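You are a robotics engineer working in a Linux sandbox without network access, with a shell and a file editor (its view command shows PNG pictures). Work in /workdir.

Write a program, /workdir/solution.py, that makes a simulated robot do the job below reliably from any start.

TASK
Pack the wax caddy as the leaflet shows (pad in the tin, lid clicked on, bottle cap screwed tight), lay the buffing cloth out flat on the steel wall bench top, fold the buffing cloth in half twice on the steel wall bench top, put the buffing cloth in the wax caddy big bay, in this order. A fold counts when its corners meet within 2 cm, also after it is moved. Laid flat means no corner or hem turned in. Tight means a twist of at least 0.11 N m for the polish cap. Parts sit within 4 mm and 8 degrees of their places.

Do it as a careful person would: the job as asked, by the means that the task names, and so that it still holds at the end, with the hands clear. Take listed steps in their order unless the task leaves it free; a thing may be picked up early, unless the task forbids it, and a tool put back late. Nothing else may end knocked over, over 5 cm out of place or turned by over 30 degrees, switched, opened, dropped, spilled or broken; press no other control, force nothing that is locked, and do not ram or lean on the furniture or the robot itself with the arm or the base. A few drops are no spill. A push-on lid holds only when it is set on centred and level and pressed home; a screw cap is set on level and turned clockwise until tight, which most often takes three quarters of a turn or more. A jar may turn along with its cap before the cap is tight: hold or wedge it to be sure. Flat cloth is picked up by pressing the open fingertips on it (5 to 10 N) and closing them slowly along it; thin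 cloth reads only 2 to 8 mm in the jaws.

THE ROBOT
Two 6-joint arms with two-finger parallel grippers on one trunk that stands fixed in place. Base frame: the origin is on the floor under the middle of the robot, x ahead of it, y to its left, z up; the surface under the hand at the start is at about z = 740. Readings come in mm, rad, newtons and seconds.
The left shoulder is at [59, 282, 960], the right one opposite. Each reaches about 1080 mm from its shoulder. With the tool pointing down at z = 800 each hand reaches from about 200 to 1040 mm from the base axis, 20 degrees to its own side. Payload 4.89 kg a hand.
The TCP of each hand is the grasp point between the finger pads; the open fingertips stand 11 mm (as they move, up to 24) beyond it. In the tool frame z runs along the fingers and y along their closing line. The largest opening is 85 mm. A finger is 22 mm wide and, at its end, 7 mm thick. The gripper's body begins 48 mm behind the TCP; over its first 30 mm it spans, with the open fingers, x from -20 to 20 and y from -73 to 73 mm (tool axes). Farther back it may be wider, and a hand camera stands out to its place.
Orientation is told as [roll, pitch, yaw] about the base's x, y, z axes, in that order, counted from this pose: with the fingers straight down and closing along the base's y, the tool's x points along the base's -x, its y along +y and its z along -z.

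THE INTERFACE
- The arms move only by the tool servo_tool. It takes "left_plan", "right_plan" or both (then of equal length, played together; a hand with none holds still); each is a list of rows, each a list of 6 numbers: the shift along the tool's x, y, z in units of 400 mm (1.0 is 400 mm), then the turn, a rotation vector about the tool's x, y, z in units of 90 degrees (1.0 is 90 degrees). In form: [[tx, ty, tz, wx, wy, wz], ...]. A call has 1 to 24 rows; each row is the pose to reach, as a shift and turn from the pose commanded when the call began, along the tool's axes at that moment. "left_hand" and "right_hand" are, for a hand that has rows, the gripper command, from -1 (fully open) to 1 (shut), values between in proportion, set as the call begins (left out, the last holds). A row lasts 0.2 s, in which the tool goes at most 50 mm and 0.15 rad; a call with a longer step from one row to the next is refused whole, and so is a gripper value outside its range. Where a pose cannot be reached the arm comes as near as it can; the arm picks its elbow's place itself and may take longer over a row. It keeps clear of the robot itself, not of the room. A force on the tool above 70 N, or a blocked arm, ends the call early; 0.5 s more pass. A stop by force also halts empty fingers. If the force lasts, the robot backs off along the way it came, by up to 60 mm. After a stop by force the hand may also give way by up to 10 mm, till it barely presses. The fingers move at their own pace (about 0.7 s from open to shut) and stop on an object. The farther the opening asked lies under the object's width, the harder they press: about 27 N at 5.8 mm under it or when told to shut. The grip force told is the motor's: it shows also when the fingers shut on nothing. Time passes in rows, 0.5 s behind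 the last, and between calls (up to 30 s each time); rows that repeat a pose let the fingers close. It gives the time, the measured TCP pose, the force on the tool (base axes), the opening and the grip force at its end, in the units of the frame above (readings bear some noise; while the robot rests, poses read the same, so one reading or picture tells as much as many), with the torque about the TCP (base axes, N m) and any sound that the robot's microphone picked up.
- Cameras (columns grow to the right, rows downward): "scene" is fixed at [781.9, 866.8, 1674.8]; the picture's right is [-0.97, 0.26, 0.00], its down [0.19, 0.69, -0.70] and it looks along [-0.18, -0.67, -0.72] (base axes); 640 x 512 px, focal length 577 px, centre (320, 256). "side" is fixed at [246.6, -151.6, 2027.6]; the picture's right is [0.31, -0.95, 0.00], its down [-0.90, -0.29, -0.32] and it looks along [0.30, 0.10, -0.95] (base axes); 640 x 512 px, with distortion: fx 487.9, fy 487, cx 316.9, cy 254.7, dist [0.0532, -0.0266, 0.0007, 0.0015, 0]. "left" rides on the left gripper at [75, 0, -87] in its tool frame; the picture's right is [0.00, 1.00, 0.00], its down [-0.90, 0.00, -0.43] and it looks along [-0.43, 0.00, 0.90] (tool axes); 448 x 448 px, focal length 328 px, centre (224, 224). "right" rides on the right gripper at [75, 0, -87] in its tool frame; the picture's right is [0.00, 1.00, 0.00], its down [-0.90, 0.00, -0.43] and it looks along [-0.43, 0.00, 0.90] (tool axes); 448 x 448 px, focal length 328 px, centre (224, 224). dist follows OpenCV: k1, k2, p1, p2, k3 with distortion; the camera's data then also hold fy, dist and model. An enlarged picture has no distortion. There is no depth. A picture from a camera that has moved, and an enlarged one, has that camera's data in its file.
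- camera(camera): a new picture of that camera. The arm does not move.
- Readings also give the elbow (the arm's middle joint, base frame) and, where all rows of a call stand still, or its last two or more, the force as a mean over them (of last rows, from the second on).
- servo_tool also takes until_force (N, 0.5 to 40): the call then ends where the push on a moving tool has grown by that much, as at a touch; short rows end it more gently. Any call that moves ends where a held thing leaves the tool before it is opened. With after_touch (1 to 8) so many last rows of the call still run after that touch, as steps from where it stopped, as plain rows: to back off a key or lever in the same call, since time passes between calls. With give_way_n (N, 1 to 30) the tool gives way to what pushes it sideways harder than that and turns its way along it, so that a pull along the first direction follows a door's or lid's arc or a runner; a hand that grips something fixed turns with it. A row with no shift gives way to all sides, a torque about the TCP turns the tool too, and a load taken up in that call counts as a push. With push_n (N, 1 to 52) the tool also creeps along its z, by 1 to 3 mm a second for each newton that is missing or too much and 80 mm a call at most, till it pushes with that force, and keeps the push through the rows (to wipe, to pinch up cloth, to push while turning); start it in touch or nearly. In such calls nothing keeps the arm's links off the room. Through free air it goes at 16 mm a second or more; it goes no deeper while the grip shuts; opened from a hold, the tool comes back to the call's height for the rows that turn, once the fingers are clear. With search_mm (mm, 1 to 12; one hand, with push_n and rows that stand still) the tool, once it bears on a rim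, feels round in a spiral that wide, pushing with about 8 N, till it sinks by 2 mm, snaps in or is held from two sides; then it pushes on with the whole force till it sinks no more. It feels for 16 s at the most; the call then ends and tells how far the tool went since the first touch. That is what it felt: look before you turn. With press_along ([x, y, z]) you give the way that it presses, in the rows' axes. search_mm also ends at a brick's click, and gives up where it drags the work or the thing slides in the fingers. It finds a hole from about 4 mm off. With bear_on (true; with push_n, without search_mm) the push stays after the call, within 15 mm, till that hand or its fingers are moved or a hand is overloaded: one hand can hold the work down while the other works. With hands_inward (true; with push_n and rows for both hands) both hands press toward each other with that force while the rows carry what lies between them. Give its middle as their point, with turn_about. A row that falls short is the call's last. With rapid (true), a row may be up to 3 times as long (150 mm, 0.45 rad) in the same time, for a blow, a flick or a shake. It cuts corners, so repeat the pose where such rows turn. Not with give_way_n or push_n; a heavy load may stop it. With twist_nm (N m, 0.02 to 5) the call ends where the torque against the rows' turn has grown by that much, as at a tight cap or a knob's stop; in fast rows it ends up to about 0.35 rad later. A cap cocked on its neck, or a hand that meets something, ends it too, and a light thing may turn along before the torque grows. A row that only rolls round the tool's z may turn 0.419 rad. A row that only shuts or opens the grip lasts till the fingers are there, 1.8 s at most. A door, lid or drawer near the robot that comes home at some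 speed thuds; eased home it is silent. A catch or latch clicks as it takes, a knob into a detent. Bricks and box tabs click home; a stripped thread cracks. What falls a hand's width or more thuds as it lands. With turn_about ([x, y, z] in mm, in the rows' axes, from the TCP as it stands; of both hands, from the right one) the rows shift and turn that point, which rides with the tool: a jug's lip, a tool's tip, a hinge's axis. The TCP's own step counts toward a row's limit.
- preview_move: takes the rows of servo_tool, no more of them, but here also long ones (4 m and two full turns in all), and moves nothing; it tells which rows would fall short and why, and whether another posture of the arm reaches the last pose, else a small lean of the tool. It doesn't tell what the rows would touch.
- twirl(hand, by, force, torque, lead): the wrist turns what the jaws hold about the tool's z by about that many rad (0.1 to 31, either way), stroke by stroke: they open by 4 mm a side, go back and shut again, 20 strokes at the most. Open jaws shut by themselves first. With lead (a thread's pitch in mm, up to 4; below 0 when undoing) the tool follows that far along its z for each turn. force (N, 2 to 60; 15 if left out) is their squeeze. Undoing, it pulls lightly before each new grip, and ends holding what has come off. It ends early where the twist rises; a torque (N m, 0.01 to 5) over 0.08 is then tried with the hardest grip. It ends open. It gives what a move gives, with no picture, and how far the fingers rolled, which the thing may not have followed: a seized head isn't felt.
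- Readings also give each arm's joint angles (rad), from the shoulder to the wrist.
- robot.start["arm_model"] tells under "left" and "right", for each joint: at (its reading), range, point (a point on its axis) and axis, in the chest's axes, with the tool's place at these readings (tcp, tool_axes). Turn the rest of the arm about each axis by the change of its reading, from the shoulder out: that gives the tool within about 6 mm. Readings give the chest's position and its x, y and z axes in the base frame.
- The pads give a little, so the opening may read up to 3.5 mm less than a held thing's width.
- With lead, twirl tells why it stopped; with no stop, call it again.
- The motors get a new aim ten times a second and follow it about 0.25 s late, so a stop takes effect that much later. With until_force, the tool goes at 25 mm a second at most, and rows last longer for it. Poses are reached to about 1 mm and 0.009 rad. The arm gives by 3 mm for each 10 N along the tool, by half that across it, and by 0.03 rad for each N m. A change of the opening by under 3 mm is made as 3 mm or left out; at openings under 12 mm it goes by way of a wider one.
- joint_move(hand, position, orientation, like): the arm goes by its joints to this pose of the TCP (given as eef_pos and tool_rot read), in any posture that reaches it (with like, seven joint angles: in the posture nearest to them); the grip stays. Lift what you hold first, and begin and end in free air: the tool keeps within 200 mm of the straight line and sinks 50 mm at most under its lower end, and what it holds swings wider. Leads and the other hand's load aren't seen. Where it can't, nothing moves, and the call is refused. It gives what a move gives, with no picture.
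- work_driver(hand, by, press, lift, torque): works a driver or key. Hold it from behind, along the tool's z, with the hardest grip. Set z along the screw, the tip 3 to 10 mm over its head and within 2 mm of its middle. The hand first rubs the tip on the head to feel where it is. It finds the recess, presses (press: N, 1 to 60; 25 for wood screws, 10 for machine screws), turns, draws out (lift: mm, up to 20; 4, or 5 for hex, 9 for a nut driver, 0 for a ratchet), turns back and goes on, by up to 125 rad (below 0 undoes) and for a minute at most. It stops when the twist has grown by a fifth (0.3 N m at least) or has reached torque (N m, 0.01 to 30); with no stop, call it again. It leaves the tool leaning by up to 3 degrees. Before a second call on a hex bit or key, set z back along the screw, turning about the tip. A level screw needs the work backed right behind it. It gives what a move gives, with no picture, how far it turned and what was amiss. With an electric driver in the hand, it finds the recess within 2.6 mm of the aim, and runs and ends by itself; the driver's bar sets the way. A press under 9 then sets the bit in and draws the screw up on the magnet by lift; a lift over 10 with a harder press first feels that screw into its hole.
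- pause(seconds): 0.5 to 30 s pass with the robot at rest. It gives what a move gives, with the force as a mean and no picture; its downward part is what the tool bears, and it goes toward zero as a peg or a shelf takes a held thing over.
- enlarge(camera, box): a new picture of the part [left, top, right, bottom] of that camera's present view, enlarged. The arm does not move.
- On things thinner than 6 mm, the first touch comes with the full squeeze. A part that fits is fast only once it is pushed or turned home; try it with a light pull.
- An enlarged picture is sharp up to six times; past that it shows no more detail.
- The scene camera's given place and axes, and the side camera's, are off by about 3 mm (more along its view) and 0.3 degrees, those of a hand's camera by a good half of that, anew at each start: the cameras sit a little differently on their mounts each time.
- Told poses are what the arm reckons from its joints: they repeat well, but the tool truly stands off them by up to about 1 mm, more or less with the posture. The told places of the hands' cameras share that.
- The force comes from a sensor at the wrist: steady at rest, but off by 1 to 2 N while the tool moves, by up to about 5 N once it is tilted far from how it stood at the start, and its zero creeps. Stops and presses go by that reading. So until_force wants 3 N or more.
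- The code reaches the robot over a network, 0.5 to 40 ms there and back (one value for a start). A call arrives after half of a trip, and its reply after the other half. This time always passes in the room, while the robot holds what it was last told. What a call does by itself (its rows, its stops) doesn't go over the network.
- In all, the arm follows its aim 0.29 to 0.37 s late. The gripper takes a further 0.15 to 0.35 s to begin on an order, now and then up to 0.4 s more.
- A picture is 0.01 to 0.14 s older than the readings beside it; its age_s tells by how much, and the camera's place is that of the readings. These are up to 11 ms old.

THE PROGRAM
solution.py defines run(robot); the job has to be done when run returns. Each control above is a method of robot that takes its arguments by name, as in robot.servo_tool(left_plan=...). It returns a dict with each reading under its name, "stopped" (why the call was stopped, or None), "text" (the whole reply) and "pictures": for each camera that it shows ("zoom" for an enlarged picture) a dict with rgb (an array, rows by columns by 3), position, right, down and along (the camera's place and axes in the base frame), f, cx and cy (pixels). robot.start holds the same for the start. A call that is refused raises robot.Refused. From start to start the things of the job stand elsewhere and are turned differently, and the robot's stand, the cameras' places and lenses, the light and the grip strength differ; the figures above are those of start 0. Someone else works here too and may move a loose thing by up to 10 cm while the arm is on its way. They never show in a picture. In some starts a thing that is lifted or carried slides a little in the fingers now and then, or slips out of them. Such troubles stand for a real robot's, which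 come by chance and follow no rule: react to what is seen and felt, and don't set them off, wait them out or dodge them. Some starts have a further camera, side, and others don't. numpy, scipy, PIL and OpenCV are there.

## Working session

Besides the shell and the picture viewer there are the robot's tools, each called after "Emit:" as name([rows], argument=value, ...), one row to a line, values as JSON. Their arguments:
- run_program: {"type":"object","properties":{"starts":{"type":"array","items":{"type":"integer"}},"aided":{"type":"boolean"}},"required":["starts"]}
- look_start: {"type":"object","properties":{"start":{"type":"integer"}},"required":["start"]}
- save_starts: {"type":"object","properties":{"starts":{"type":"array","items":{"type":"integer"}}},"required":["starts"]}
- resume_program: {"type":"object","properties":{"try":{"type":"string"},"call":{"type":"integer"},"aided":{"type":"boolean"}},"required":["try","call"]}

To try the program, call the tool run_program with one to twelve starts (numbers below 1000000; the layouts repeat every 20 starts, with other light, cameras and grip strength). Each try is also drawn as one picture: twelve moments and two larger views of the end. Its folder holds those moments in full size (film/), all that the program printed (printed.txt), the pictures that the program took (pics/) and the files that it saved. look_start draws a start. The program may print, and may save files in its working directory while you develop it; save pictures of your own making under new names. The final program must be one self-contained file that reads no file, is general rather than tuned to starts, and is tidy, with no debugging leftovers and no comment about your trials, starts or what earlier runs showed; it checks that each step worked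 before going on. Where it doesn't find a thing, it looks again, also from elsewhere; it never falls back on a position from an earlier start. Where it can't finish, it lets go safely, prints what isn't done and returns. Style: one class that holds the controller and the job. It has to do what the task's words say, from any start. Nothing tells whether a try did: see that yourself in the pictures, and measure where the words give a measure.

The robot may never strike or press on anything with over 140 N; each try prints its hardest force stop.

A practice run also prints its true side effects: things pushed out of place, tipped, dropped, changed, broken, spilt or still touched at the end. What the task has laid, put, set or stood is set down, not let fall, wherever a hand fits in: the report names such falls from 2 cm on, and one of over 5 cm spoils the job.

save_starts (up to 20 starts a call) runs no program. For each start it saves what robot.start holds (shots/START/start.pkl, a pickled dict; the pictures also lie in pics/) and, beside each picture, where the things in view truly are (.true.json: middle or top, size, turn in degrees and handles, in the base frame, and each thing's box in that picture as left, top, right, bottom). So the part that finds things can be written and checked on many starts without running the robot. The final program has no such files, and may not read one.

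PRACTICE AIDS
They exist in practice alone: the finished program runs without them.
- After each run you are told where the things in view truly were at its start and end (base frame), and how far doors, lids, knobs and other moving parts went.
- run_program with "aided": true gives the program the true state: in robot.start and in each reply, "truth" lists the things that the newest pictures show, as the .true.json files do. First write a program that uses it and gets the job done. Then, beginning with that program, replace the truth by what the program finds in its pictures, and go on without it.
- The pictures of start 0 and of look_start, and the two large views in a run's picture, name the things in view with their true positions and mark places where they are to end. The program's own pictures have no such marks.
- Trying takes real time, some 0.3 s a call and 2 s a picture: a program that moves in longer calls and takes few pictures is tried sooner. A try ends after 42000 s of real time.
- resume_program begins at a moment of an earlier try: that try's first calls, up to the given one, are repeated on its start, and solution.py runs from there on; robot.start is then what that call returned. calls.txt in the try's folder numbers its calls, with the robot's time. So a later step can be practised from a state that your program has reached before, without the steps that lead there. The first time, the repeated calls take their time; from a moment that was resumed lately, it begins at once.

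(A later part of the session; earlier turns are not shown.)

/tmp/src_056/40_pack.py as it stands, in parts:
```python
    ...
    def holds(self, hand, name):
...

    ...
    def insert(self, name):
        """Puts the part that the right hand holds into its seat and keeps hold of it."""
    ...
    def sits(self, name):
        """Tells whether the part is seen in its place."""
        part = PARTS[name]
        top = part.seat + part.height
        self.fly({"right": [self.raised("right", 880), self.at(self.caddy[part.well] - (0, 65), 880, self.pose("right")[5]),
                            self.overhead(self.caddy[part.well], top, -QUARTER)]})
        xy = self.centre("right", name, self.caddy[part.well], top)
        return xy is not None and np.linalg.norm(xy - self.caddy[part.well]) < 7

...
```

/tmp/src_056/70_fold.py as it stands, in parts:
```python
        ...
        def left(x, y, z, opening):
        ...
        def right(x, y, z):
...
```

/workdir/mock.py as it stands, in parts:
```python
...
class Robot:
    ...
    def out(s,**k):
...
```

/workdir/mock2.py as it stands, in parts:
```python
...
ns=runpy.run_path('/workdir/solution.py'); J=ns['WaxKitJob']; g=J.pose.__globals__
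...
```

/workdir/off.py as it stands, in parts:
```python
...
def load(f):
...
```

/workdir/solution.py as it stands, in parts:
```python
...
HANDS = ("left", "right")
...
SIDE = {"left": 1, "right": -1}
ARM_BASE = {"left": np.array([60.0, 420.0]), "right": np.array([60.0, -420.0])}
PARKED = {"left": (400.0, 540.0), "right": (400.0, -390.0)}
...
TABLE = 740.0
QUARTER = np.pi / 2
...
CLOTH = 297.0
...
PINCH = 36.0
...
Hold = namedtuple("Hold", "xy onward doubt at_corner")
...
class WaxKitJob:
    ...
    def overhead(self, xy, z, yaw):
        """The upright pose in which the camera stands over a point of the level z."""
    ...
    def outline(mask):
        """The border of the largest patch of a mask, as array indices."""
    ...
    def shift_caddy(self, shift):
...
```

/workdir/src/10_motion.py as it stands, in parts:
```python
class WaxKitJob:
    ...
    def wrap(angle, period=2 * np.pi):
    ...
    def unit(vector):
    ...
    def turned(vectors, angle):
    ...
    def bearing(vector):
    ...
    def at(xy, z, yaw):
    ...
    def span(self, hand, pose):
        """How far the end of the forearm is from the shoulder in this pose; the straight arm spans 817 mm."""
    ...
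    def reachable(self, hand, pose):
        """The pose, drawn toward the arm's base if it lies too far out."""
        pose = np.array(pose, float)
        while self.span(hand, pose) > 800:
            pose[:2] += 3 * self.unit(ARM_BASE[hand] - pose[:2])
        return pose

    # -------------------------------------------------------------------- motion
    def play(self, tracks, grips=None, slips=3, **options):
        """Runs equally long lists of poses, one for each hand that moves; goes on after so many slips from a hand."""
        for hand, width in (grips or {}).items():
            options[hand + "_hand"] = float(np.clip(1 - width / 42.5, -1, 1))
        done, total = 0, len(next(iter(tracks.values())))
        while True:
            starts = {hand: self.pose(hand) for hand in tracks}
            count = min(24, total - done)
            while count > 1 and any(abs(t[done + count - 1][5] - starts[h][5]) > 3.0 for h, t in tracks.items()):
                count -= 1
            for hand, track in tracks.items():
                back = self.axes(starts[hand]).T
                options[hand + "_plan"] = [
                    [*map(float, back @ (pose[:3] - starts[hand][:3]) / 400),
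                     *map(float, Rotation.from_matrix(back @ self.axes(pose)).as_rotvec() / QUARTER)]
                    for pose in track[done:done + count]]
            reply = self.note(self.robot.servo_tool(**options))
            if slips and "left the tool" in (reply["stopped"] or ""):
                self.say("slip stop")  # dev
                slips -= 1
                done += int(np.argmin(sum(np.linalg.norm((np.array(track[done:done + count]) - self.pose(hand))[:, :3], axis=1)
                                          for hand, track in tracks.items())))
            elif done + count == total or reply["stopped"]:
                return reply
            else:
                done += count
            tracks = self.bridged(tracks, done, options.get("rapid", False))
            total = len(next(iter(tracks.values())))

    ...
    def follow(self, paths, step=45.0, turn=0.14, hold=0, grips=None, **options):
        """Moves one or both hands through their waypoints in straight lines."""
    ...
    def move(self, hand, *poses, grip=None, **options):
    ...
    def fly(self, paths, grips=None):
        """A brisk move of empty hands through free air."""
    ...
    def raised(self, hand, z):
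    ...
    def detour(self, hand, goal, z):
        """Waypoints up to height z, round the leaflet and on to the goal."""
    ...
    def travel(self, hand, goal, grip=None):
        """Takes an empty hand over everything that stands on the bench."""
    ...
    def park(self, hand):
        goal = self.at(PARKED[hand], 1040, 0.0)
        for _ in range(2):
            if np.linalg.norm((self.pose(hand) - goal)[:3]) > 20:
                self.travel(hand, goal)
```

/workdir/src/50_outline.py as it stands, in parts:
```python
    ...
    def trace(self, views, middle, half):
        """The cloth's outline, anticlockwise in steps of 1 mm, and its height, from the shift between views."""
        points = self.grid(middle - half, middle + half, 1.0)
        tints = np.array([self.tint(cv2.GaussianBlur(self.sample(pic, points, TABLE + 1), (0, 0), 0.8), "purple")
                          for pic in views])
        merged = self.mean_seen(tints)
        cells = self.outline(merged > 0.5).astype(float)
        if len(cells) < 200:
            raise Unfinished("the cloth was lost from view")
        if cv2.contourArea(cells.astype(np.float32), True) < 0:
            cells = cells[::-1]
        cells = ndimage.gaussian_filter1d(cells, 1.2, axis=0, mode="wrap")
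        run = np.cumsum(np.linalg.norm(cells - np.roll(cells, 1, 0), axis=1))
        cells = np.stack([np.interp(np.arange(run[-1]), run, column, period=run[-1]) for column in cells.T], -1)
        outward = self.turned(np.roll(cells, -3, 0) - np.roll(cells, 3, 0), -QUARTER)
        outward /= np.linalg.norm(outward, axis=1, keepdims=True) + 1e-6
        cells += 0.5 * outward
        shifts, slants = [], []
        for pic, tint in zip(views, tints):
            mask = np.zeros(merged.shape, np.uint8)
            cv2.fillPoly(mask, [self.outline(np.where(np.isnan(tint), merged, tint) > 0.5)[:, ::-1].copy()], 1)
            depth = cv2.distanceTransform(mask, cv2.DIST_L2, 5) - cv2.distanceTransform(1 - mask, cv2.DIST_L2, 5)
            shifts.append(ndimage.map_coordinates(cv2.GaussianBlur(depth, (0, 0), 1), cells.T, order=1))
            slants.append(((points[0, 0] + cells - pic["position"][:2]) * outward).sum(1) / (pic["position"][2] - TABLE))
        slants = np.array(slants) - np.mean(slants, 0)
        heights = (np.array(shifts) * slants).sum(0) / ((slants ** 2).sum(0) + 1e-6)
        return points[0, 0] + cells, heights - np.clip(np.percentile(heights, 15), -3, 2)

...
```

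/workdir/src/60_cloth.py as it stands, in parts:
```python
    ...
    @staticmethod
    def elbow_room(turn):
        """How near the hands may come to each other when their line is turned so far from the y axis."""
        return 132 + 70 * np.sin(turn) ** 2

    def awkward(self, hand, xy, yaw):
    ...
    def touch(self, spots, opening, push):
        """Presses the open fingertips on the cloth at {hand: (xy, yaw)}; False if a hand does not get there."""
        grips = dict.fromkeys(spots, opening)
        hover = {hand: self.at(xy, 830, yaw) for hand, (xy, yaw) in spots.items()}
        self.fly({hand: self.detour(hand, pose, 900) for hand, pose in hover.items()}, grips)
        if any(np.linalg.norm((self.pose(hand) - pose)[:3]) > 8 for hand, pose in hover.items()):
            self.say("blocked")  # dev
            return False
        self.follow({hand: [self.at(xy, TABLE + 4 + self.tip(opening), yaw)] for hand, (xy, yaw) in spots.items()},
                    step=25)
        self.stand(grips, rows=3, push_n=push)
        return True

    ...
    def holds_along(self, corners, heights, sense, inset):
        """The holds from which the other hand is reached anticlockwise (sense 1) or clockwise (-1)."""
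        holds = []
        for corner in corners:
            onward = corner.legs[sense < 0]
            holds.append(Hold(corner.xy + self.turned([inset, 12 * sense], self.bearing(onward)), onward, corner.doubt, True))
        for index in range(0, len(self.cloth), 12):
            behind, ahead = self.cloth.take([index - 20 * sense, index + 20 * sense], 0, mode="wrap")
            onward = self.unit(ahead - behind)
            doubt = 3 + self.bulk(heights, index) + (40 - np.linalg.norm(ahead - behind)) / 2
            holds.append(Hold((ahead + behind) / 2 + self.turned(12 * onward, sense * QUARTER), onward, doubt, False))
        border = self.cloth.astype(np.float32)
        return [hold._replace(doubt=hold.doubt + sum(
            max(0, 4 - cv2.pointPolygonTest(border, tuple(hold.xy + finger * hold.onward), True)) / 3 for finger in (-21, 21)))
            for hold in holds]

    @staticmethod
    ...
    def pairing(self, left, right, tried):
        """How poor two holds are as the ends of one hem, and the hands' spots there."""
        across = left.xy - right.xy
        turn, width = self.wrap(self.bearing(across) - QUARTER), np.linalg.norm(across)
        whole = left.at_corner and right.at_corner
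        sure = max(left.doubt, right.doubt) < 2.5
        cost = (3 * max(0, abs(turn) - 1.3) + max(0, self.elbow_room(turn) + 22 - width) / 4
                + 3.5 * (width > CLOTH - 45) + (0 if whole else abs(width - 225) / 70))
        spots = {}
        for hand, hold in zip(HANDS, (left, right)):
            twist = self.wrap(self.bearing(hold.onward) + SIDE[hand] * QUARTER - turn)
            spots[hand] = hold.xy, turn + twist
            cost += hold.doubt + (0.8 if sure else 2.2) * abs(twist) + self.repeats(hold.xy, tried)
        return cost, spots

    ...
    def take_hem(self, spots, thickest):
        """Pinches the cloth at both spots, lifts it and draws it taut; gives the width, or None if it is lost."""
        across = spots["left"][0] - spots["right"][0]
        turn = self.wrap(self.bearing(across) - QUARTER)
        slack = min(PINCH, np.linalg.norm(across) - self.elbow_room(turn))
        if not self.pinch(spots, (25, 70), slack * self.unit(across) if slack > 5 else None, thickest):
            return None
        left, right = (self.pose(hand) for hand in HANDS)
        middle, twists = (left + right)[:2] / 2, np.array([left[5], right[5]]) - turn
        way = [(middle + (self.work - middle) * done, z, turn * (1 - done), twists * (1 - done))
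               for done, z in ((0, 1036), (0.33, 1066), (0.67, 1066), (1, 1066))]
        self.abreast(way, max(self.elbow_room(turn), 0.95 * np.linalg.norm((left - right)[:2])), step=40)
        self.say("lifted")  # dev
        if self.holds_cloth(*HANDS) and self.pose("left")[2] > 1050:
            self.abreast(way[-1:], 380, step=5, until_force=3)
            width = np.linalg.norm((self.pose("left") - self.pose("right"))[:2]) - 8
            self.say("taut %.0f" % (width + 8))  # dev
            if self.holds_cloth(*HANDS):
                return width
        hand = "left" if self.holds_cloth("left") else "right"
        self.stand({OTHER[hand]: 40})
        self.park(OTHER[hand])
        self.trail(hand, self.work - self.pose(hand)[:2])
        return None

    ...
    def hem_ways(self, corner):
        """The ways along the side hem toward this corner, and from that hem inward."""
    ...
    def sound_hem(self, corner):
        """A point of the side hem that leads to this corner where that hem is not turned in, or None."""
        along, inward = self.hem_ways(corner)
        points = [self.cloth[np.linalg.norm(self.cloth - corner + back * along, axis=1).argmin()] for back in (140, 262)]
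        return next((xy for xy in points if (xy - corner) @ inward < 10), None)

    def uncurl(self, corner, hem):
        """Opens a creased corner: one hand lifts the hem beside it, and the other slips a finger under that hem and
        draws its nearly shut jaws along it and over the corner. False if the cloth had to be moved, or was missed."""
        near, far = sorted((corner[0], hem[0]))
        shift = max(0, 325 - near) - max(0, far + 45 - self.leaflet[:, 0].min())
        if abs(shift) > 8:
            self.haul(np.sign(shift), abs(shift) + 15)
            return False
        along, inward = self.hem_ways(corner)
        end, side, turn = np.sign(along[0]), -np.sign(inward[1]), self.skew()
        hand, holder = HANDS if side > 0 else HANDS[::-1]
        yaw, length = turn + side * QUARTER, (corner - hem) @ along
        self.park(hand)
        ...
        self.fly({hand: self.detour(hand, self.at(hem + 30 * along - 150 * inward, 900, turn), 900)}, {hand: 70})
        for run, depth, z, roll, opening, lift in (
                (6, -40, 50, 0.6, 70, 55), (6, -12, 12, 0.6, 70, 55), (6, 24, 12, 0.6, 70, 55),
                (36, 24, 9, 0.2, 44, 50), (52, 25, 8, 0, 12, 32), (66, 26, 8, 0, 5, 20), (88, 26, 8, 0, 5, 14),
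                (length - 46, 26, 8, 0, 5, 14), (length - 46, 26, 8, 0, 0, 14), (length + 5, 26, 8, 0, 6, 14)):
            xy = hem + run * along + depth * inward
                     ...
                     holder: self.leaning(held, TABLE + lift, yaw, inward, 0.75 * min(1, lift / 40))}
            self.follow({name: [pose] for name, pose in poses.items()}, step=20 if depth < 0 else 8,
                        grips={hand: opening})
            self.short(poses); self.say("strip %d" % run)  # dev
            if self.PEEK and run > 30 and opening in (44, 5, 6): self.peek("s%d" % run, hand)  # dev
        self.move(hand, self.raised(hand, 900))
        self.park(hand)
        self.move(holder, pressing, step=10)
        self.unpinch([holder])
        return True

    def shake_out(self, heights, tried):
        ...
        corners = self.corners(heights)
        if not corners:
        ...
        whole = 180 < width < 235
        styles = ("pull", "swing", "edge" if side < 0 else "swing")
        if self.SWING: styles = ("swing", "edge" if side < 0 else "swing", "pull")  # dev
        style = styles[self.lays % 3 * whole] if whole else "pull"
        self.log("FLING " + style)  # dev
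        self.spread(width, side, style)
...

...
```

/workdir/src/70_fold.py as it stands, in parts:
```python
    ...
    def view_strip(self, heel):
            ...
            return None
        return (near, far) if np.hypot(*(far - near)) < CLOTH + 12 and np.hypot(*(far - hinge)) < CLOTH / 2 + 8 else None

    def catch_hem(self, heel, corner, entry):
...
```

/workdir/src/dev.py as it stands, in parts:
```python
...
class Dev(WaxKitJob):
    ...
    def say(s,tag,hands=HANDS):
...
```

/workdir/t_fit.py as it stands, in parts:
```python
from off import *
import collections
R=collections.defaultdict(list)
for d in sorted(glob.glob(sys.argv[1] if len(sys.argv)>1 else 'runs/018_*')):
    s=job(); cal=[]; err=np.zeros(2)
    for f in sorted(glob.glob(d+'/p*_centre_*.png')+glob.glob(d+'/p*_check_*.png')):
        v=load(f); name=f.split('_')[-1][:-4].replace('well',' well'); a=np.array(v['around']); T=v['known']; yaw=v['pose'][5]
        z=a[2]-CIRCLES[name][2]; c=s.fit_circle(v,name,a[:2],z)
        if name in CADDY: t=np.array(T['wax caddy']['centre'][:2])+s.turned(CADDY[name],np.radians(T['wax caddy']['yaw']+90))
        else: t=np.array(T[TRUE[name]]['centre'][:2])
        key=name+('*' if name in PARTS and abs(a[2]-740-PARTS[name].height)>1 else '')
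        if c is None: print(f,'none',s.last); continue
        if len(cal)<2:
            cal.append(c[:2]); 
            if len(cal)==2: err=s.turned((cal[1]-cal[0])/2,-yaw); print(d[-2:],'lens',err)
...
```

```bash
cd /workdir; cp -r src /tmp/src_057; python3 - <<'E'
import re
def sub(f,a,b,n=1):
    s=open('src/'+f).read(); assert s.count(a)==n,(f,a,s.count(a)); open('src/'+f,'w').write(s.replace(a,b))
M='10_motion.py'; C='60_cloth.py'
sub(M,'''        """The pose, drawn toward the arm's base if it lies too far out."""
        pose = np.array(pose, float)
        while self.span(hand, pose) > 800:
            pose[:2] += 3 * self.unit(ARM_BASE[hand] - pose[:2])
        return pose
''','''        """The pose, drawn toward the arm's base if it lies too far out, and ahead if it folds the arm too tight."""
        pose = np.array(pose, float)
        while self.span(hand, pose) > 800:
            pose[:2] += 3 * self.unit(ARM_BASE[hand] - pose[:2])
        while self.span(hand, pose) < 155:
            pose[0] += 2
        return pose

    def arrived(self, poses, within):
        return all(np.linalg.norm((self.pose(hand) - pose)[:3]) < within for hand, pose in poses.items())
''')
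sub(M,'''                done += int(np.argmin(sum(np.linalg.norm((np.array(track[done:done + count]) - self.pose(hand))[:, :3], axis=1)
                                          for hand, track in tracks.items())))
''','''                misses = [np.array(track[done:done + count]) - self.pose(hand) for hand, track in tracks.items()]
                done += int(np.linalg.norm(np.array(misses)[..., :3], axis=2).sum(0).argmin())
''')
sub(M,'''        goal = self.at(PARKED[hand], 1040, 0.0)
        for _ in range(2):
            if np.linalg.norm((self.pose(hand) - goal)[:3]) > 20:
                self.travel(hand, goal)
''','''        """Takes a hand out of the other one's way; if it does not get there, it first straightens up."""
        goal = self.at(PARKED[hand], 1040, 0.0)
        for attempt in range(3):
            if self.arrived({hand: goal}, 20):
                return
            if attempt:
                x, y, z, *_, yaw = self.raised(hand, 890)
                self.move(hand, self.at((max(x, 420), y), z, yaw), step=25)
            self.move(hand, *self.detour(hand, goal, 890), step=55, turn=0.3, hold=1, rapid=True)
''')
sub(C,'''    def elbow_room(turn):
        """How near the hands may come to each other when their line is turned so far from the y axis."""
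        return 132 + 70 * np.sin(turn) ** 2
''','''    def elbow_room(turn, twists):
        """How near the hands may come to each other when their line is turned so far from the y axis, and they are
        twisted so far from square to it, which may swing their cameras between them."""
        cameras = np.sin(np.clip(np.multiply(twists, (1, -1)), 0, QUARTER)).sum()
        return 132 + max(70 * np.sin(turn) ** 2, 38 * cameras)
''')
sub(C,'''        if any(np.linalg.norm((self.pose(hand) - pose)[:3]) > 8 for hand, pose in hover.items()):
            self.say("blocked")  # dev
            return False
''','''        if not self.arrived(hover, 8):
            self.say("blocked")  # dev
            if len(spots) == 2:
                self.follow({hand: [self.pose(hand) + [0, 50 * SIDE[hand], 0, 0, 0, 0]] for hand in HANDS}, step=15)
            return False
''')
sub(C,'''        cost = (3 * max(0, abs(turn) - 1.3) + max(0, self.elbow_room(turn) + 22 - width) / 4
                + 3.5 * (width > CLOTH - 45) + (0 if whole else abs(width - 225) / 70))
        spots = {}
        for hand, hold in zip(HANDS, (left, right)):
            twist = self.wrap(self.bearing(hold.onward) + SIDE[hand] * QUARTER - turn)
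            spots[hand] = hold.xy, turn + twist
''','''        twists = self.wrap(np.array([self.bearing(left.onward) + QUARTER, self.bearing(right.onward) - QUARTER]) - turn)
        cost = (3 * max(0, abs(turn) - 1.3) + max(0, self.elbow_room(turn, twists) + 22 - width) / 4
                + 3.5 * (width > CLOTH - 45) + (0 if whole else abs(width - 225) / 70))
        spots = {}
        for hand, hold, twist in zip(HANDS, (left, right), twists):
            spots[hand] = hold.xy, turn + twist
''')
sub(C,'''        slack = min(PINCH, np.linalg.norm(across) - self.elbow_room(turn))
''','''        twists = np.array([yaw for _, yaw in spots.values()]) - turn
        room = self.elbow_room(turn, twists)
        slack = min(PINCH, np.linalg.norm(across) - room)
''')
sub(C,'''        left, right = (self.pose(hand) for hand in HANDS)
        middle, twists = (left + right)[:2] / 2, np.array([left[5], right[5]]) - turn
''','''        left, right = (self.pose(hand)[:2] for hand in HANDS)
        middle = (left + right) / 2
''')
sub(C,'max(self.elbow_room(turn), 0.95 * np.linalg.norm((left - right)[:2]))','max(room, 0.95 * np.linalg.norm(left - right))')
sub(C,'''        """A point of the side hem that leads to this corner where that hem is not turned in, or None."""
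        along, inward = self.hem_ways(corner)
        points = [self.cloth[np.linalg.norm(self.cloth - corner + back * along, axis=1).argmin()] for back in (140, 262)]
        return next((xy for xy in points if (xy - corner) @ inward < 10), None)
''','''        """A point of the side hem that leads to this corner where that hem is not turned in and leaves a hand room
        beside the caddy, or None."""
        along, inward = self.hem_ways(corner)
        for back in (140, 262):
            xy = self.cloth[np.linalg.norm(self.cloth - corner + back * along, axis=1).argmin()]
            if (xy - corner) @ inward < 10 and min(xy[1], corner[1]) > self.caddy["bay"][1] + 205:
                return xy
        return None
''')
sub(C,'max(0, 325 - near)','max(0, 335 - near)')
sub(C,'''            self.follow({name: [pose] for name, pose in poses.items()}, step=20 if depth < 0 else 8,
                        grips={hand: opening})
''','''            self.follow({name: [pose] for name, pose in poses.items()}, step=20 if depth < 0 else 8,
                        grips={hand: opening})
            if not self.arrived(poses, 9):
                break
''')
sub(C,'''        self.move(hand, self.raised(hand, 900))
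        self.park(hand)
        self.move(holder, pressing''','''        self.move(hand, self.at(self.pose(hand)[:2] + (0, 110 * side), 900, turn), grip=12, step=30)
        self.park(hand)
        self.move(holder, pressing''')
sub(C,'''        styles = ("pull", "swing", "edge" if side < 0 else "swing")
        if self.SWING: styles = ("swing", "edge" if side < 0 else "swing", "pull")  # dev
        style = styles[self.lays % 3 * whole] if whole else "pull"
''','''        style = ("pull", "swing", "edge" if side < 0 else "swing")[self.lays % 3] if whole else "pull"
''')
sub(C,'''            holds.append(Hold(corner.xy + self.turned([inset, 12 * sense], self.bearing(onward)), onward, corner.doubt, True))
''','''            xy = corner.xy + self.turned([inset, 12 * sense], self.bearing(onward))
            holds.append(Hold(xy, onward, corner.doubt, True))
''')
sub(C,'''        border = self.cloth.astype(np.float32)
        return [hold._replace(doubt=hold.doubt + sum(
            max(0, 4 - cv2.pointPolygonTest(border, tuple(hold.xy + finger * hold.onward), True)) / 3 for finger in (-21, 21)))
            for hold in holds]
''','''        return [hold._replace(doubt=hold.doubt + self.overhang(hold) / 3) for hold in holds]

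    def overhang(self, hold):
        """By how much (mm) the two open fingertips miss standing well inside the outline."""
        border = self.cloth.astype(np.float32)
        return sum(max(0, 4 - cv2.pointPolygonTest(border, tuple(hold.xy + finger * hold.onward), True))
                   for finger in (-21, 21))
''')
sub('40_pack.py','''        self.fly({"right": [self.raised("right", 880), self.at(self.caddy[part.well] - (0, 65), 880, self.pose("right")[5]),
                            self.overhead(self.caddy[part.well], top, -QUARTER)]})
''','''        aside = self.at(self.caddy[part.well] - (0, 65), 880, self.pose("right")[5])
        self.fly({"right": [self.raised("right", 880), aside, self.overhead(self.caddy[part.well], top, -QUARTER)]})
''')
sub('50_outline.py','''            slants.append(((points[0, 0] + cells - pic["position"][:2]) * outward).sum(1) / (pic["position"][2] - TABLE))
''','''            lens = pic["position"]
            slants.append(((points[0, 0] + cells - lens[:2]) * outward).sum(1) / (lens[2] - TABLE))
''')
sub('70_fold.py','''        return (near, far) if np.hypot(*(far - near)) < CLOTH + 12 and np.hypot(*(far - hinge)) < CLOTH / 2 + 8 else None
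''','''        covered = np.linalg.norm(far - near) < CLOTH + 12 and np.linalg.norm(far - hinge) < CLOTH / 2 + 8
        return (near, far) if covered else None
''')
E
./mk.sh; awk 'length>120{print FILENAME": "FNR": "length}' solution.py; python3 -m pyflakes solution.py 2>&1 | head; grep -n "dev\|self.log\|self.say\|self.last" solution.py; cat mock2.py; cat /tmp/m4.py
```

```text
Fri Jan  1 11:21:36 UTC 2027
solution.py: 1281: 121
python3.13: No module named pyflakes
"""smoke test: mock robot, vision of parts by truth, cloth pictures replayed from run 014"""
import sys,inspect,random
src=open('/workdir/mock.py').read().split("os.makedirs")[0]; exec(src)
sys.path.insert(0,'/workdir'); from off import load,TRUE
os.makedirs('/tmp/mock',exist_ok=True); os.chdir('/tmp/mock'); os.system('rm -f *')
ns=runpy.run_path('/workdir/solution.py'); J=ns['WaxKitJob']; g=J.pose.__globals__
r=Robot(0); T={t['name']:t for t in r.st['truth']}
SEQ=sys.argv[1].split(',') if len(sys.argv)>1 else ['0/a0','0/b','0/c0','0/d0','1/c1','1/c2','1/d2']; GS=['1/d2','1/f1','1/f2','1/f3']; st={'v':-1,'i':0,'g':-1}
def picture(s,hand,around=None,half=None):
    fn=[f.function for f in inspect.stack()[1:4]]
    if 'spot_cloth' in fn: st['v']+=1; st['i']=0
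    if 'spot_cloth' in fn or 'view_cloth' in fn:
        st['i']+=1; return load('/workdir/runs/014_start%s_%d'%(SEQ[min(st['v'],len(SEQ)-1)],st['i']-1))
    if 'gauge' in fn: st['g']+=1; return load('/workdir/runs/014_start%s_0'%GS[min(3,st['g']//2)])
    return load('/workdir/runs/014_start0/a0_0')
J.picture=picture
def survey(s,names):
    c=np.array(T['wax caddy']['centre'][:2]); s.caddy={k:c+v for k,v in g['CADDY'].items()}
    L=T['leaflet']; s.leaflet=np.array(L['centre'][:2])+s.turned([[-96.5,-210],[-96.5,210]],np.radians(L['yaw']+90))
    C=np.array(T['buffing cloth']['corners'])[:,:2]; s.cloth=np.vstack([np.linspace(C[i],C[(i+1)%4],150) for i in range(4)])
    for n in names: s.loose[n]=np.array(T[TRUE[n]]['centre'][:2])
J.survey=survey
def fit(s,pic,name,xy,z): s.last=1; return np.array([*xy,10.])
J.fit_circle=fit
J.find_part=lambda s,v,n,lo,hi:np.array(T[TRUE[n]]['centre'][:2])
GG={'n':0}
def gauge(s,hand,around,half):
    n=GG['n']; GG['n']+=1
    sz=np.array([(297,297),(152,152),(152,152)][min(n,2)],float); c=np.array(s.work if n<2 else s.caddy['bay'])+(3,2)
    if n==0: c=c+(30,20)
    s.fly({hand: s.detour(hand, s.eye(c, 400, yaw=-np.pi/2), 900)})
    C=c+np.array([[1,1],[-1,1],[-1,-1],[1,-1]])*sz/2; s.cloth=np.vstack([np.linspace(C[i],C[(i+1)%4],150) for i in range(4)])
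    return (C+np.roll(C,-1,0))/2,sz
J.gauge=gauge
J.outermost=lambda s,p,a,w:np.array(a,float)
_sp=J.spot_cloth
J.spot_cloth=lambda s,h,a,half: _sp(s,h,a,half) if h=='left' else (None,a)
_so=r.servo_tool
def servo(**k):
    if k.get('until_force')==3: k={a:([[v*.1 for v in row] for row in b] if a.endswith('plan') else b) for a,b in k.items()}
    o=_so(**k)
    if k.get('push_n')==48: o['right_wrist_torque']=[0,0,.2]; 
    if k.get('push_n')==30: o['text']='heard: snap'
    return o
r.servo_tool=servo
ns['run'](r); print('mock ok',r.n,'calls',round(r.st['t']),'s')
exec(open('/workdir/mock2.py').read().replace("ns['run'](r)","""
DV=ns['Dev']; DV.picture=picture
s=DV(r); s.survey([]); s.work=np.array([540.,10]); s.loose={}
C=s.work+np.array([[1,1],[-1,1],[-1,-1],[1,-1]])*148; s.cloth=np.vstack([np.linspace(C[i],C[(i+1)%4],297) for i in range(4)]); K=s.cloth.copy()
for c in C:
  for back in (140,262):
    s.cloth=K; al,_=s.hem_ways(c); print(s.uncurl(c,c-back*al)); s.park('left'); s.park('right')
for sd in (1,-1):
  for st_ in ('swing','pull','edge'): s.spread(205,sd,st_)
s.cloth=K; ns['spoil'](s,3)
pass"""))
```

```bash
cd /workdir; sed -n 1281p solution.py; cat > /tmp/m5.py <<'E'
import sys
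src=open('/workdir/mock2.py').read().replace("ns['run'](r)","""
import collections
_re=J.reachable; low=collections.defaultdict(lambda:999)
def re_(s,h,p):
    fn=[f.function for f in inspect.stack()[1:7] if f.function not in('follow','move','fly','abreast','<dictcomp>','travel')][0]
    low[fn,h]=min(low[fn,h],s.span(h,np.array(p,float))); return _re(s,h,p)
J.reachable=re_
_sv=J.survey
def sv(s,n):
    _sv(s,n); s.leaflet[:,0]+=LF-s.leaflet[:,0].min(); s.shift_caddy(np.array([0,BY-s.caddy['bay'][1]]))
J.survey=sv
ns['run'](r); print({k:int(v) for k,v in low.items() if v<260})
pass""")
LF=float(sys.argv[1]); BY=float(sys.argv[2]); sys.argv=sys.argv[:1]
exec(src)
E
for a in "687 -380" "687 -280" "900 -480"; do python3 /tmp/m5.py $a 2>&1 | tail -3; done
```

```text
                (22, entry, 8, 76, (20, 26, 42), 10), (22, 48, 9, 44, (20, 26, 42), 6), (20, 64, 9, 12, (18, 24, 34), 6),
The job is done.
{('trail', 'left'): 221, ('lift_off', 'left'): 252, ('haul', 'left'): 231, ('fold_across', 'right'): 227, ('catch_hem', 'right'): 228, ('swing', 'left'): 249, ('swing', 'right'): 147}
mock ok 311 calls 517 s
The job is done.
{('look_from', 'left'): 243, ('trail', 'left'): 160, ('lift_off', 'left'): 196, ('spread', 'left'): 252, ('haul', 'left'): 231, ('catch_hem', 'left'): 200, ('swing', 'left'): 168, ('swing', 'right'): 224}
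mock ok 310 calls 522 s
The job is done.
{('swing', 'right'): 257}
mock ok 303 calls 502 s
```

```bash
cd /workdir; python3 - <<'E'
import json,glob,cv2,numpy as np,re,sys
sys.path.insert(0,'.')
def sheet(run,out):
    L=open(f'runs/{run}/log.txt').read(); tiles=[]
    for m in re.finditer(r'VIEW p(\d+) ([\d.]+) .*?(\[\[.*\]\])',L):
        n=int(m.group(1)); f=glob.glob(f'runs/{run}/p{n:03d}_*.json')[0]; d=json.load(open(f)); im=cv2.imread(f[:-5]+'.png'); O=np.array(json.loads(m.group(3)),float)
        def pr(P):
            r=np.asarray(P,float)-d['position']; z=r@d['along']; return np.stack([d['cx']+d['f']*(r@d['right'])/z,d['cy']+d['f']*(r@d['down'])/z],-1)
        b,g,r=[im[...,i].astype(float) for i in range(3)]; mask=(np.minimum(r,b)-g)*3/(r+g+b+30)>.17
        ys,xs=np.nonzero(cv2.erode(mask.astype(np.uint8),np.ones((3,3)))); c=np.array([(xs.min()+xs.max())/2,(ys.min()+ys.max())/2]); k=2.1
        M=np.array([[k,0,165-k*c[0]*1],[0,k,165-k*c[1]]]); k=1.25; M=np.array([[k,0,165-k*c[0]],[0,k,165-k*c[1]]])
        t=cv2.warpAffine(im,M,(330,330),flags=cv2.INTER_CUBIC); t=np.clip(t*1.35,0,255).astype(np.uint8)
        for i,p in enumerate(pr(O)):
            q=(M@[*p,1]).astype(int); cv2.circle(t,tuple(map(int,q)),3,(0,255,255),-1); cv2.putText(t,'%d:%d'%(i,O[i,2]-740),(int(q[0])+4,int(q[1])),0,.4,(0,255,255),1)
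        cv2.putText(t,'p%d %s'%(n,m.group(2)),(3,14),0,.5,(255,255,255),1); tiles.append(t)
    while len(tiles)%5: tiles.append(np.zeros((330,330,3),np.uint8))
    cv2.imwrite(out,np.vstack([np.hstack(tiles[i:i+5]) for i in range(0,len(tiles),5)]))
sheet('057_start132','m1.png'); sheet('057_start112','m2.png')
E
```

```text
(no output)
```

View /workdir/m1.png

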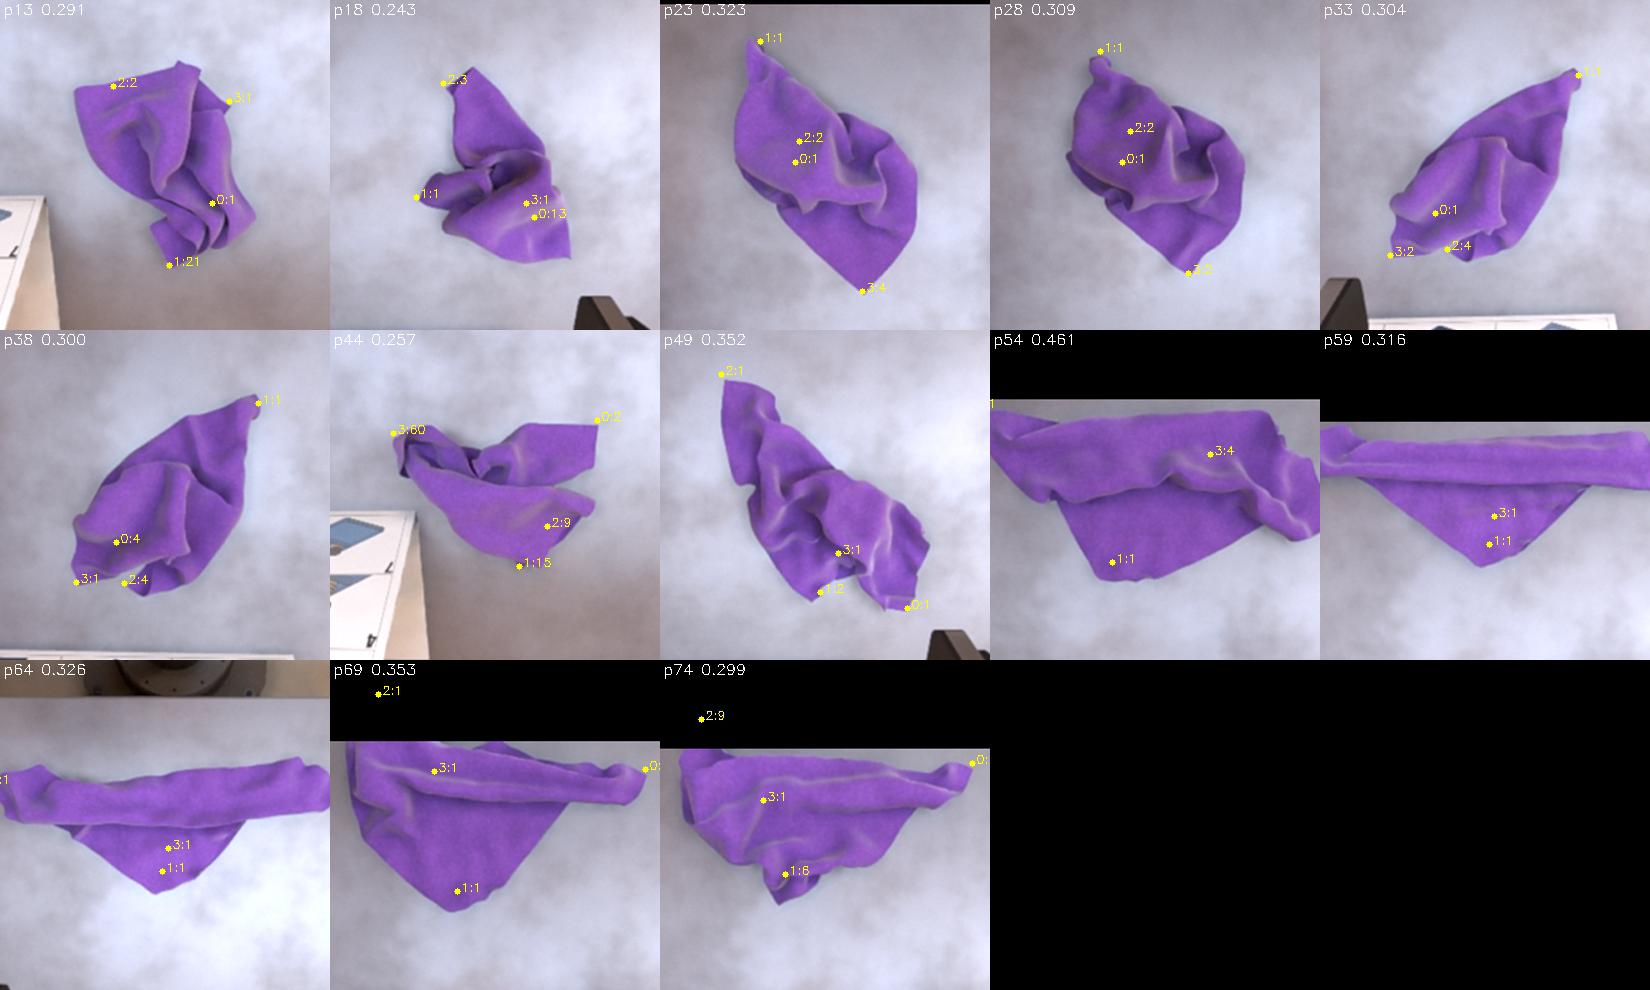

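View /workdir/m2.png

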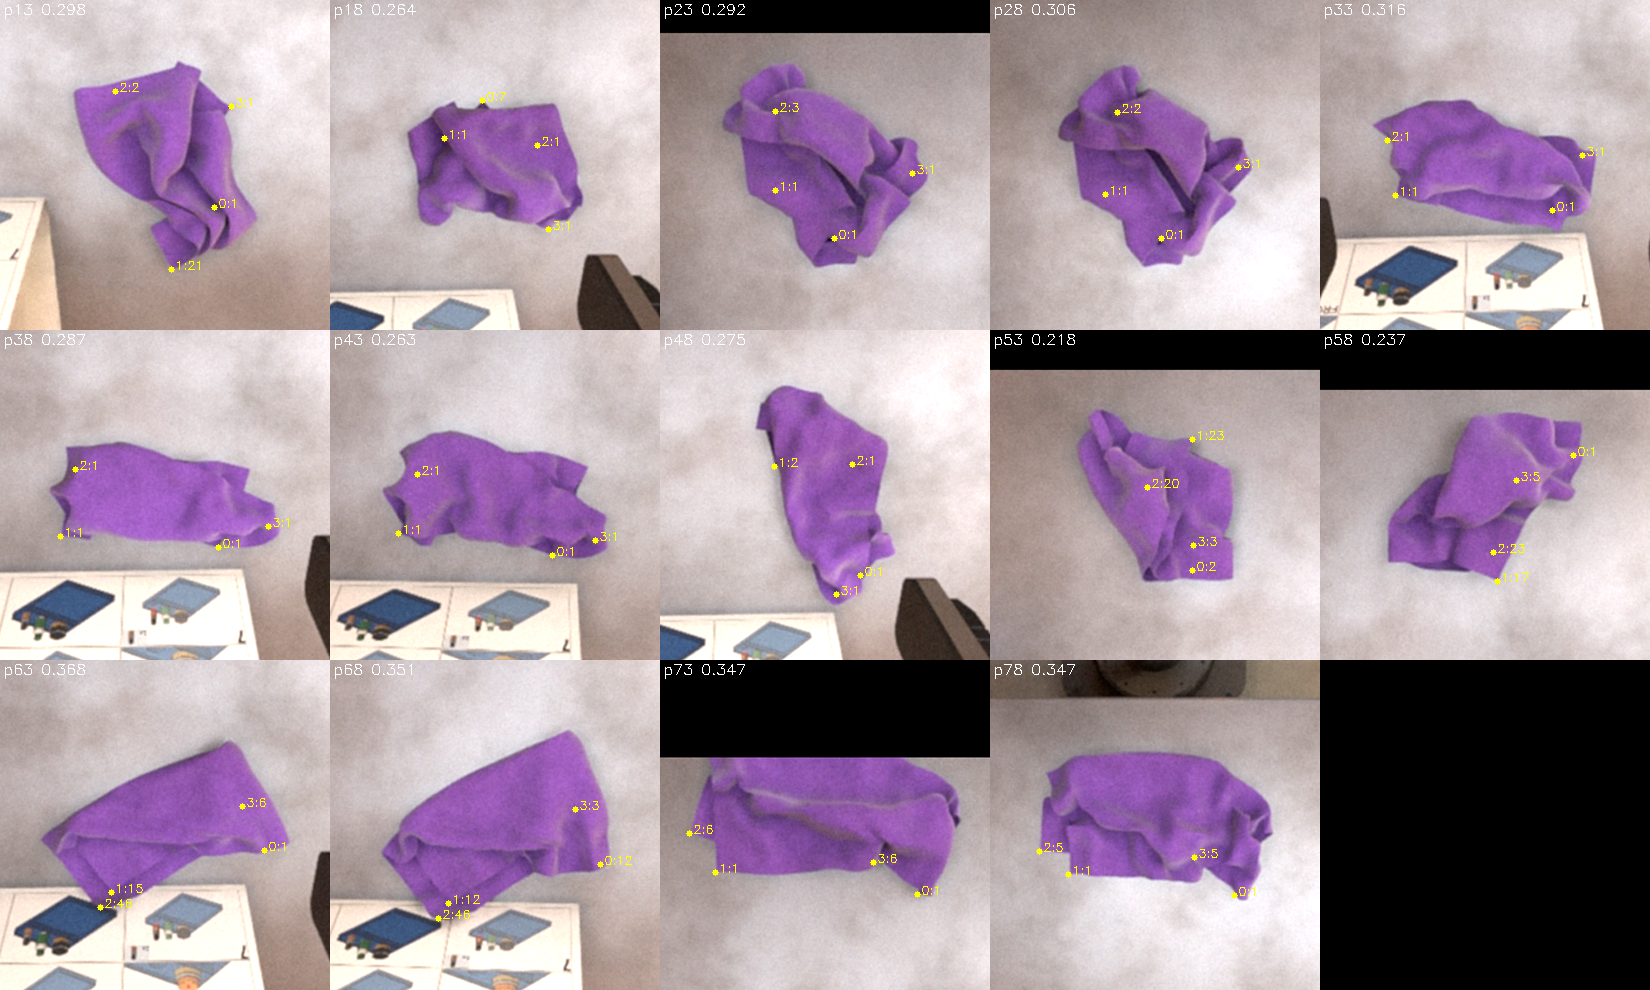

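```bash
cd /workdir; for d in runs/056_start1* runs/051_start*; do n=$(grep -n "GAUGE" $d/log.txt | head -1 | cut -d: -f1); [ -z "$n" ] && continue; echo "== $d $(grep -c VIEW $d/log.txt) rounds"; head -$n $d/log.txt | grep -E "VIEW|flat\?" | tail -2 | cut -c13-170; grep -A1 -E "STRIP" $d/log.txt | grep true | head -1 | cut -c13-150; grep -E "GAUGE" $d/log.txt | tail -2 | cut -c13-62; done
```

```text
== runs/056_start100 5 rounds
 VIEW p65 0.979 0.98 748.0 0.4T3 0.7T2 1.2T0 1.3T1 [[696, 163, 741], [705, -131, 741], [411, -139, 741], [406, 153, 741]]
 flat? side 287 dent 0 ['6', '4', '3', '7']
    true [[678.0, 124.0, 741.0], [680.0, 118.0, 741.0], [384.0, 124.0, 741.0], [385.0, 126.0, 744.0]] 762.0
 GAUGE p81 size [154.1 152.2] spread 13 [[633, 123
 GAUGE p84 size [156.1 156.4] spread 9 [[613, -308
== runs/056_start101 5 rounds
 VIEW p70 0.982 0.98 748.0 0.2T2 1.4T3 1.5T1 1.7T0 [[732, -124, 741], [435, -138, 743], [430, 158, 741], [724, 161, 741]]
 flat? side 283 dent 1 ['6', '4', '7', '8']
    true [[681.0, 120.0, 741.0], [384.0, 122.0, 741.0], [386.0, 126.0, 741.0], [679.0, 124.0, 744.0]] 763.0
 GAUGE p86 size [150.7 152.9] spread 11 [[635, 116
 GAUGE p89 size [153.  153.5] spread 13 [[567, -30
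== runs/056_start102 5 rounds
 VIEW p70 0.995 1.0 753.0 0.8T0 1.2T1 1.7T2 2.5T3 [[707, 195, 741], [697, -100, 741], [401, -85, 743], [417, 206, 744]]
 flat? side 291 dent 5 ['5', '12', '8', '5']
    true [[679.0, 135.0, 741.0], [682.0, 130.0, 741.0], [385.0, 132.0, 741.0], [385.0, 134.0, 747.0]] 763.0
 GAUGE p86 size [153.6 156.7] spread 15 [[641, 133
 GAUGE p89 size [154.5 155.4] spread 17 [[616, -24
== runs/056_start103 5 rounds
 VIEW p73 0.987 0.98 753.0 0.7T1 1.5T3 1.7T0 3.4T2 [[695, 160, 742], [681, -133, 742], [395, -115, 753], [405, 175, 743]]
 flat? side 290 dent 4 ['9', '7', '16', '7']
    true [[677.0, 126.0, 745.0], [680.0, 122.0, 741.0], [386.0, 122.0, 741.0], [385.0, 126.0, 748.0]] 763.0
 GAUGE p89 size [153.  153.4] spread 15 [[633, 115
 GAUGE p92 size [152.9 155.5] spread 17 [[582, -29
== runs/056_start104 5 rounds
 VIEW p66 1.006 0.98 748.0 0.9T0 1.2T3 1.6T2 2.2T1 [[652, 210, 741], [654, -86, 744], [359, -85, 741], [359, 207, 742]]
 flat? side 294 dent 1 ['5', '7', '6', '8']
    true [[680.0, 129.0, 742.0], [680.0, 126.0, 741.0], [385.0, 126.0, 741.0], [385.0, 130.0, 744.0]] 763.0
 GAUGE p82 size [150.9 154.6] spread 13 [[612, 128
 GAUGE p85 size [154.1 151.8] spread 10 [[536, -24
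== runs/056_start105 5 rounds
 VIEW p68 0.997 0.99 747.0 1.1T0 1.5T3 2.0T1 2.2T2 [[704, -139, 741], [410, -142, 742], [404, 147, 741], [700, 155, 743]]
 flat? side 290 dent 2 ['8', '7', '8', '6']
    true [[678.0, 127.0, 742.0], [381.0, 125.0, 741.0], [382.0, 129.0, 744.0], [679.0, 128.0, 745.0]] 763.0
 GAUGE p84 size [154.  153.7] spread 15 [[626, 123
 GAUGE p87 size [159.6 155.7] spread 15 [[613, -30
== runs/056_start107 4 rounds
 VIEW p97 0.992 0.98 747.0 0.6T1 0.9T2 1.5T3 1.6T0 [[625, -131, 741], [335, -132, 743], [334, 157, 741], [630, 157, 743]]
 flat? side 290 dent 2 ['6', '4', '4', '9']
    true [[677.0, 122.0, 744.0], [383.0, 124.0, 741.0], [383.0, 125.0, 742.0], [679.0, 126.0, 748.0]] 763.0
 GAUGE p113 size [154.9 154.7] spread 15 [[629, 11
 GAUGE p116 size [157.7 156.7] spread 13 [[654, -3
== runs/056_start110 5 rounds
 VIEW p77 1.000 0.99 747.0 1.0T3 1.0T2 1.8T1 2.6T0 [[661, 146, 745], [645, -148, 743], [351, -130, 741], [365, 160, 741]]
 flat? side 290 dent 1 ['11', '5', '4', '8']
    true [[679.0, 126.0, 750.0], [681.0, 123.0, 741.0], [384.0, 123.0, 741.0], [383.0, 125.0, 743.0]] 762.0
 GAUGE p93 size [157.2 158.9] spread 20 [[595, 128
 GAUGE p96 size [161.2 160.3] spread 20 [[515, -30
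== runs/056_start111 5 rounds
 VIEW p62 0.980 0.99 748.0 0.5T1 1.1T2 1.1T3 1.9T0 [[662, 156, 741], [670, -132, 742], [376, -133, 741], [375, 159, 742]]
 flat? side 287 dent 1 ['12', '6', '3', '3']
    true [[678.0, 125.0, 741.0], [684.0, 108.0, 741.0], [388.0, 125.0, 741.0], [386.0, 127.0, 743.0]] 762.0
 GAUGE p78 size [152.5 154.2] spread 25 [[619, 125
 GAUGE p81 size [155.1 156.6] spread 16 [[573, -40
== runs/051_start88 5 rounds
 VIEW p65 1.001 1.0 747.0 0.4T0 0.6T2 0.7T1 0.7T3 [[598, 246, 743], [592, -48, 743], [298, -39, 741], [302, 249, 741]]
 flat? side 289 dent 2 ['1.1', '-0.5', '-0.1', '1.3']
    true [[666.0, 175.0, 746.0], [665.0, 171.0, 741.0], [369.0, 165.0, 741.0], [371.0, 174.0, 743.0]] 764.0
 GAUGE p85 size [154.1 156.8] spread 15 [[470, 48,
 GAUGE p88 size [157.1 154.8] spread 10 [[528, -20
== runs/051_start89 5 rounds
 VIEW p64 0.992 0.99 748.0 0.3T2 0.8T3 1.5T1 1.5T0 [[704, -112, 741], [407, -134, 743], [390, 161, 741], [685, 178, 741]]
 flat? side 291 dent 2 ['0.7', '-0.2', '3.2', '3.0']
    true [[680.0, 125.0, 741.0], [382.0, 124.0, 741.0], [382.0, 127.0, 742.0], [680.0, 127.0, 743.0]] 762.0
 GAUGE p84 size [156.5 170.4] spread 26 [[564, 61,
 GAUGE p87 size [159.5 154.7] spread 13 [[570, -34
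== runs/051_start90 5 rounds
 VIEW p70 0.991 0.99 749.0 0.8T2 1.2T3 1.6T1 2.3T0 [[684, -115, 741], [390, -141, 743], [373, 156, 741], [668, 170, 741]]
 flat? side 285 dent 1 ['1.1', '0.5', '2.8', '2.0']
    true [[679.0, 122.0, 741.0], [383.0, 123.0, 741.0], [385.0, 127.0, 742.0], [680.0, 126.0, 743.0]] 762.0
 GAUGE p90 size [154.3 174.2] spread 31 [[523, -6,
 GAUGE p93 size [179.  158.5] spread 38 [[538, -29
== runs/051_start93 5 rounds
 VIEW p194 0.983 0.99 748.0 0.3T2 0.7T0 1.0T1 1.4T3 [[750, -115, 741], [455, -149, 743], [424, 144, 741], [716, 171, 743]]
 flat? side 288 dent 3 ['3.0', '-0.8', '1.7', '-0.2']
    true [[682.0, 124.0, 741.0], [383.0, 122.0, 741.0], [381.0, 125.0, 742.0], [676.0, 126.0, 745.0]] 763.0
 GAUGE p214 size [150.7 171.1] spread 32 [[583, 60
 GAUGE p217 size [160.2 156.3] spread 23 [[631, -2
== runs/051_start94 5 rounds
 VIEW p62 0.984 0.99 749.0 0.7T3 1.1T1 1.5T2 1.6T0 [[567, -144, 747], [275, -125, 741], [296, 163, 741], [588, 150, 743]]
 flat? side 288 dent 2 ['1.2', '1.1', '1.2', '4.1']
    true [[640.0, 90.0, 741.0], [344.0, 90.0, 741.0], [347.0, 93.0, 742.0], [640.0, 93.0, 745.0]] 762.0
 GAUGE p82 size [154.  164.6] spread 28 [[439, 3, 
 GAUGE p85 size [169.5 155. ] spread 31 [[500, -31
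== runs/051_start97 5 rounds
 VIEW p61 0.998 0.99 748.0 0.8T0 0.9T3 1.4T1 1.6T2 [[646, 143, 741], [621, -151, 742], [326, -123, 741], [352, 166, 741]]
 flat? side 290 dent 1 ['0.3', '0.4', '2.1', '1.6']
    true [[678.0, 125.0, 743.0], [680.0, 119.0, 741.0], [383.0, 122.0, 741.0], [382.0, 125.0, 743.0]] 762.0
 GAUGE p81 size [155.2 168.2] spread 26 [[477, 22,
 GAUGE p84 size [166.8 156. ] spread 21 [[538, -27
== runs/051_start98 10 rounds
 VIEW p86 0.965 0.98 753.0 0.5T3 1.1T1 2.4T2 3.0T0 [[368, -117, 753], [656, -108, 741], [653, 173, 743], [361, 178, 741]]
 flat? side 280 dent 3 ['3.2', '-1.1', '6.7', '1.9']
    true [[384.0, 126.0, 741.0], [679.0, 127.0, 741.0], [681.0, 124.0, 744.0], [388.0, 129.0, 747.0]] 762.0
 GAUGE p106 size [154.7 166.1] spread 26 [[505, 28
 GAUGE p109 size [149.1 164.4] spread 30 [[526, -2
== runs/051_start99 8 rounds
 VIEW p76 0.987 0.98 747.0 1.0T3 1.5T0 1.5T1 2.5T2 [[579, 160, 744], [583, -134, 745], [293, -149, 747], [285, 142, 742]]
 flat? side 294 dent 5 ['2.9', '1.2', '5.1', '3.2']
    true [[683.0, 125.0, 745.0], [679.0, 118.0, 741.0], [382.0, 123.0, 741.0], [387.0, 123.0, 747.0]] 762.0
 GAUGE p102 size [155.4 170.6] spread 29 [[489, -3
 GAUGE p105 size [156.  169.8] spread 30 [[496, -3
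```

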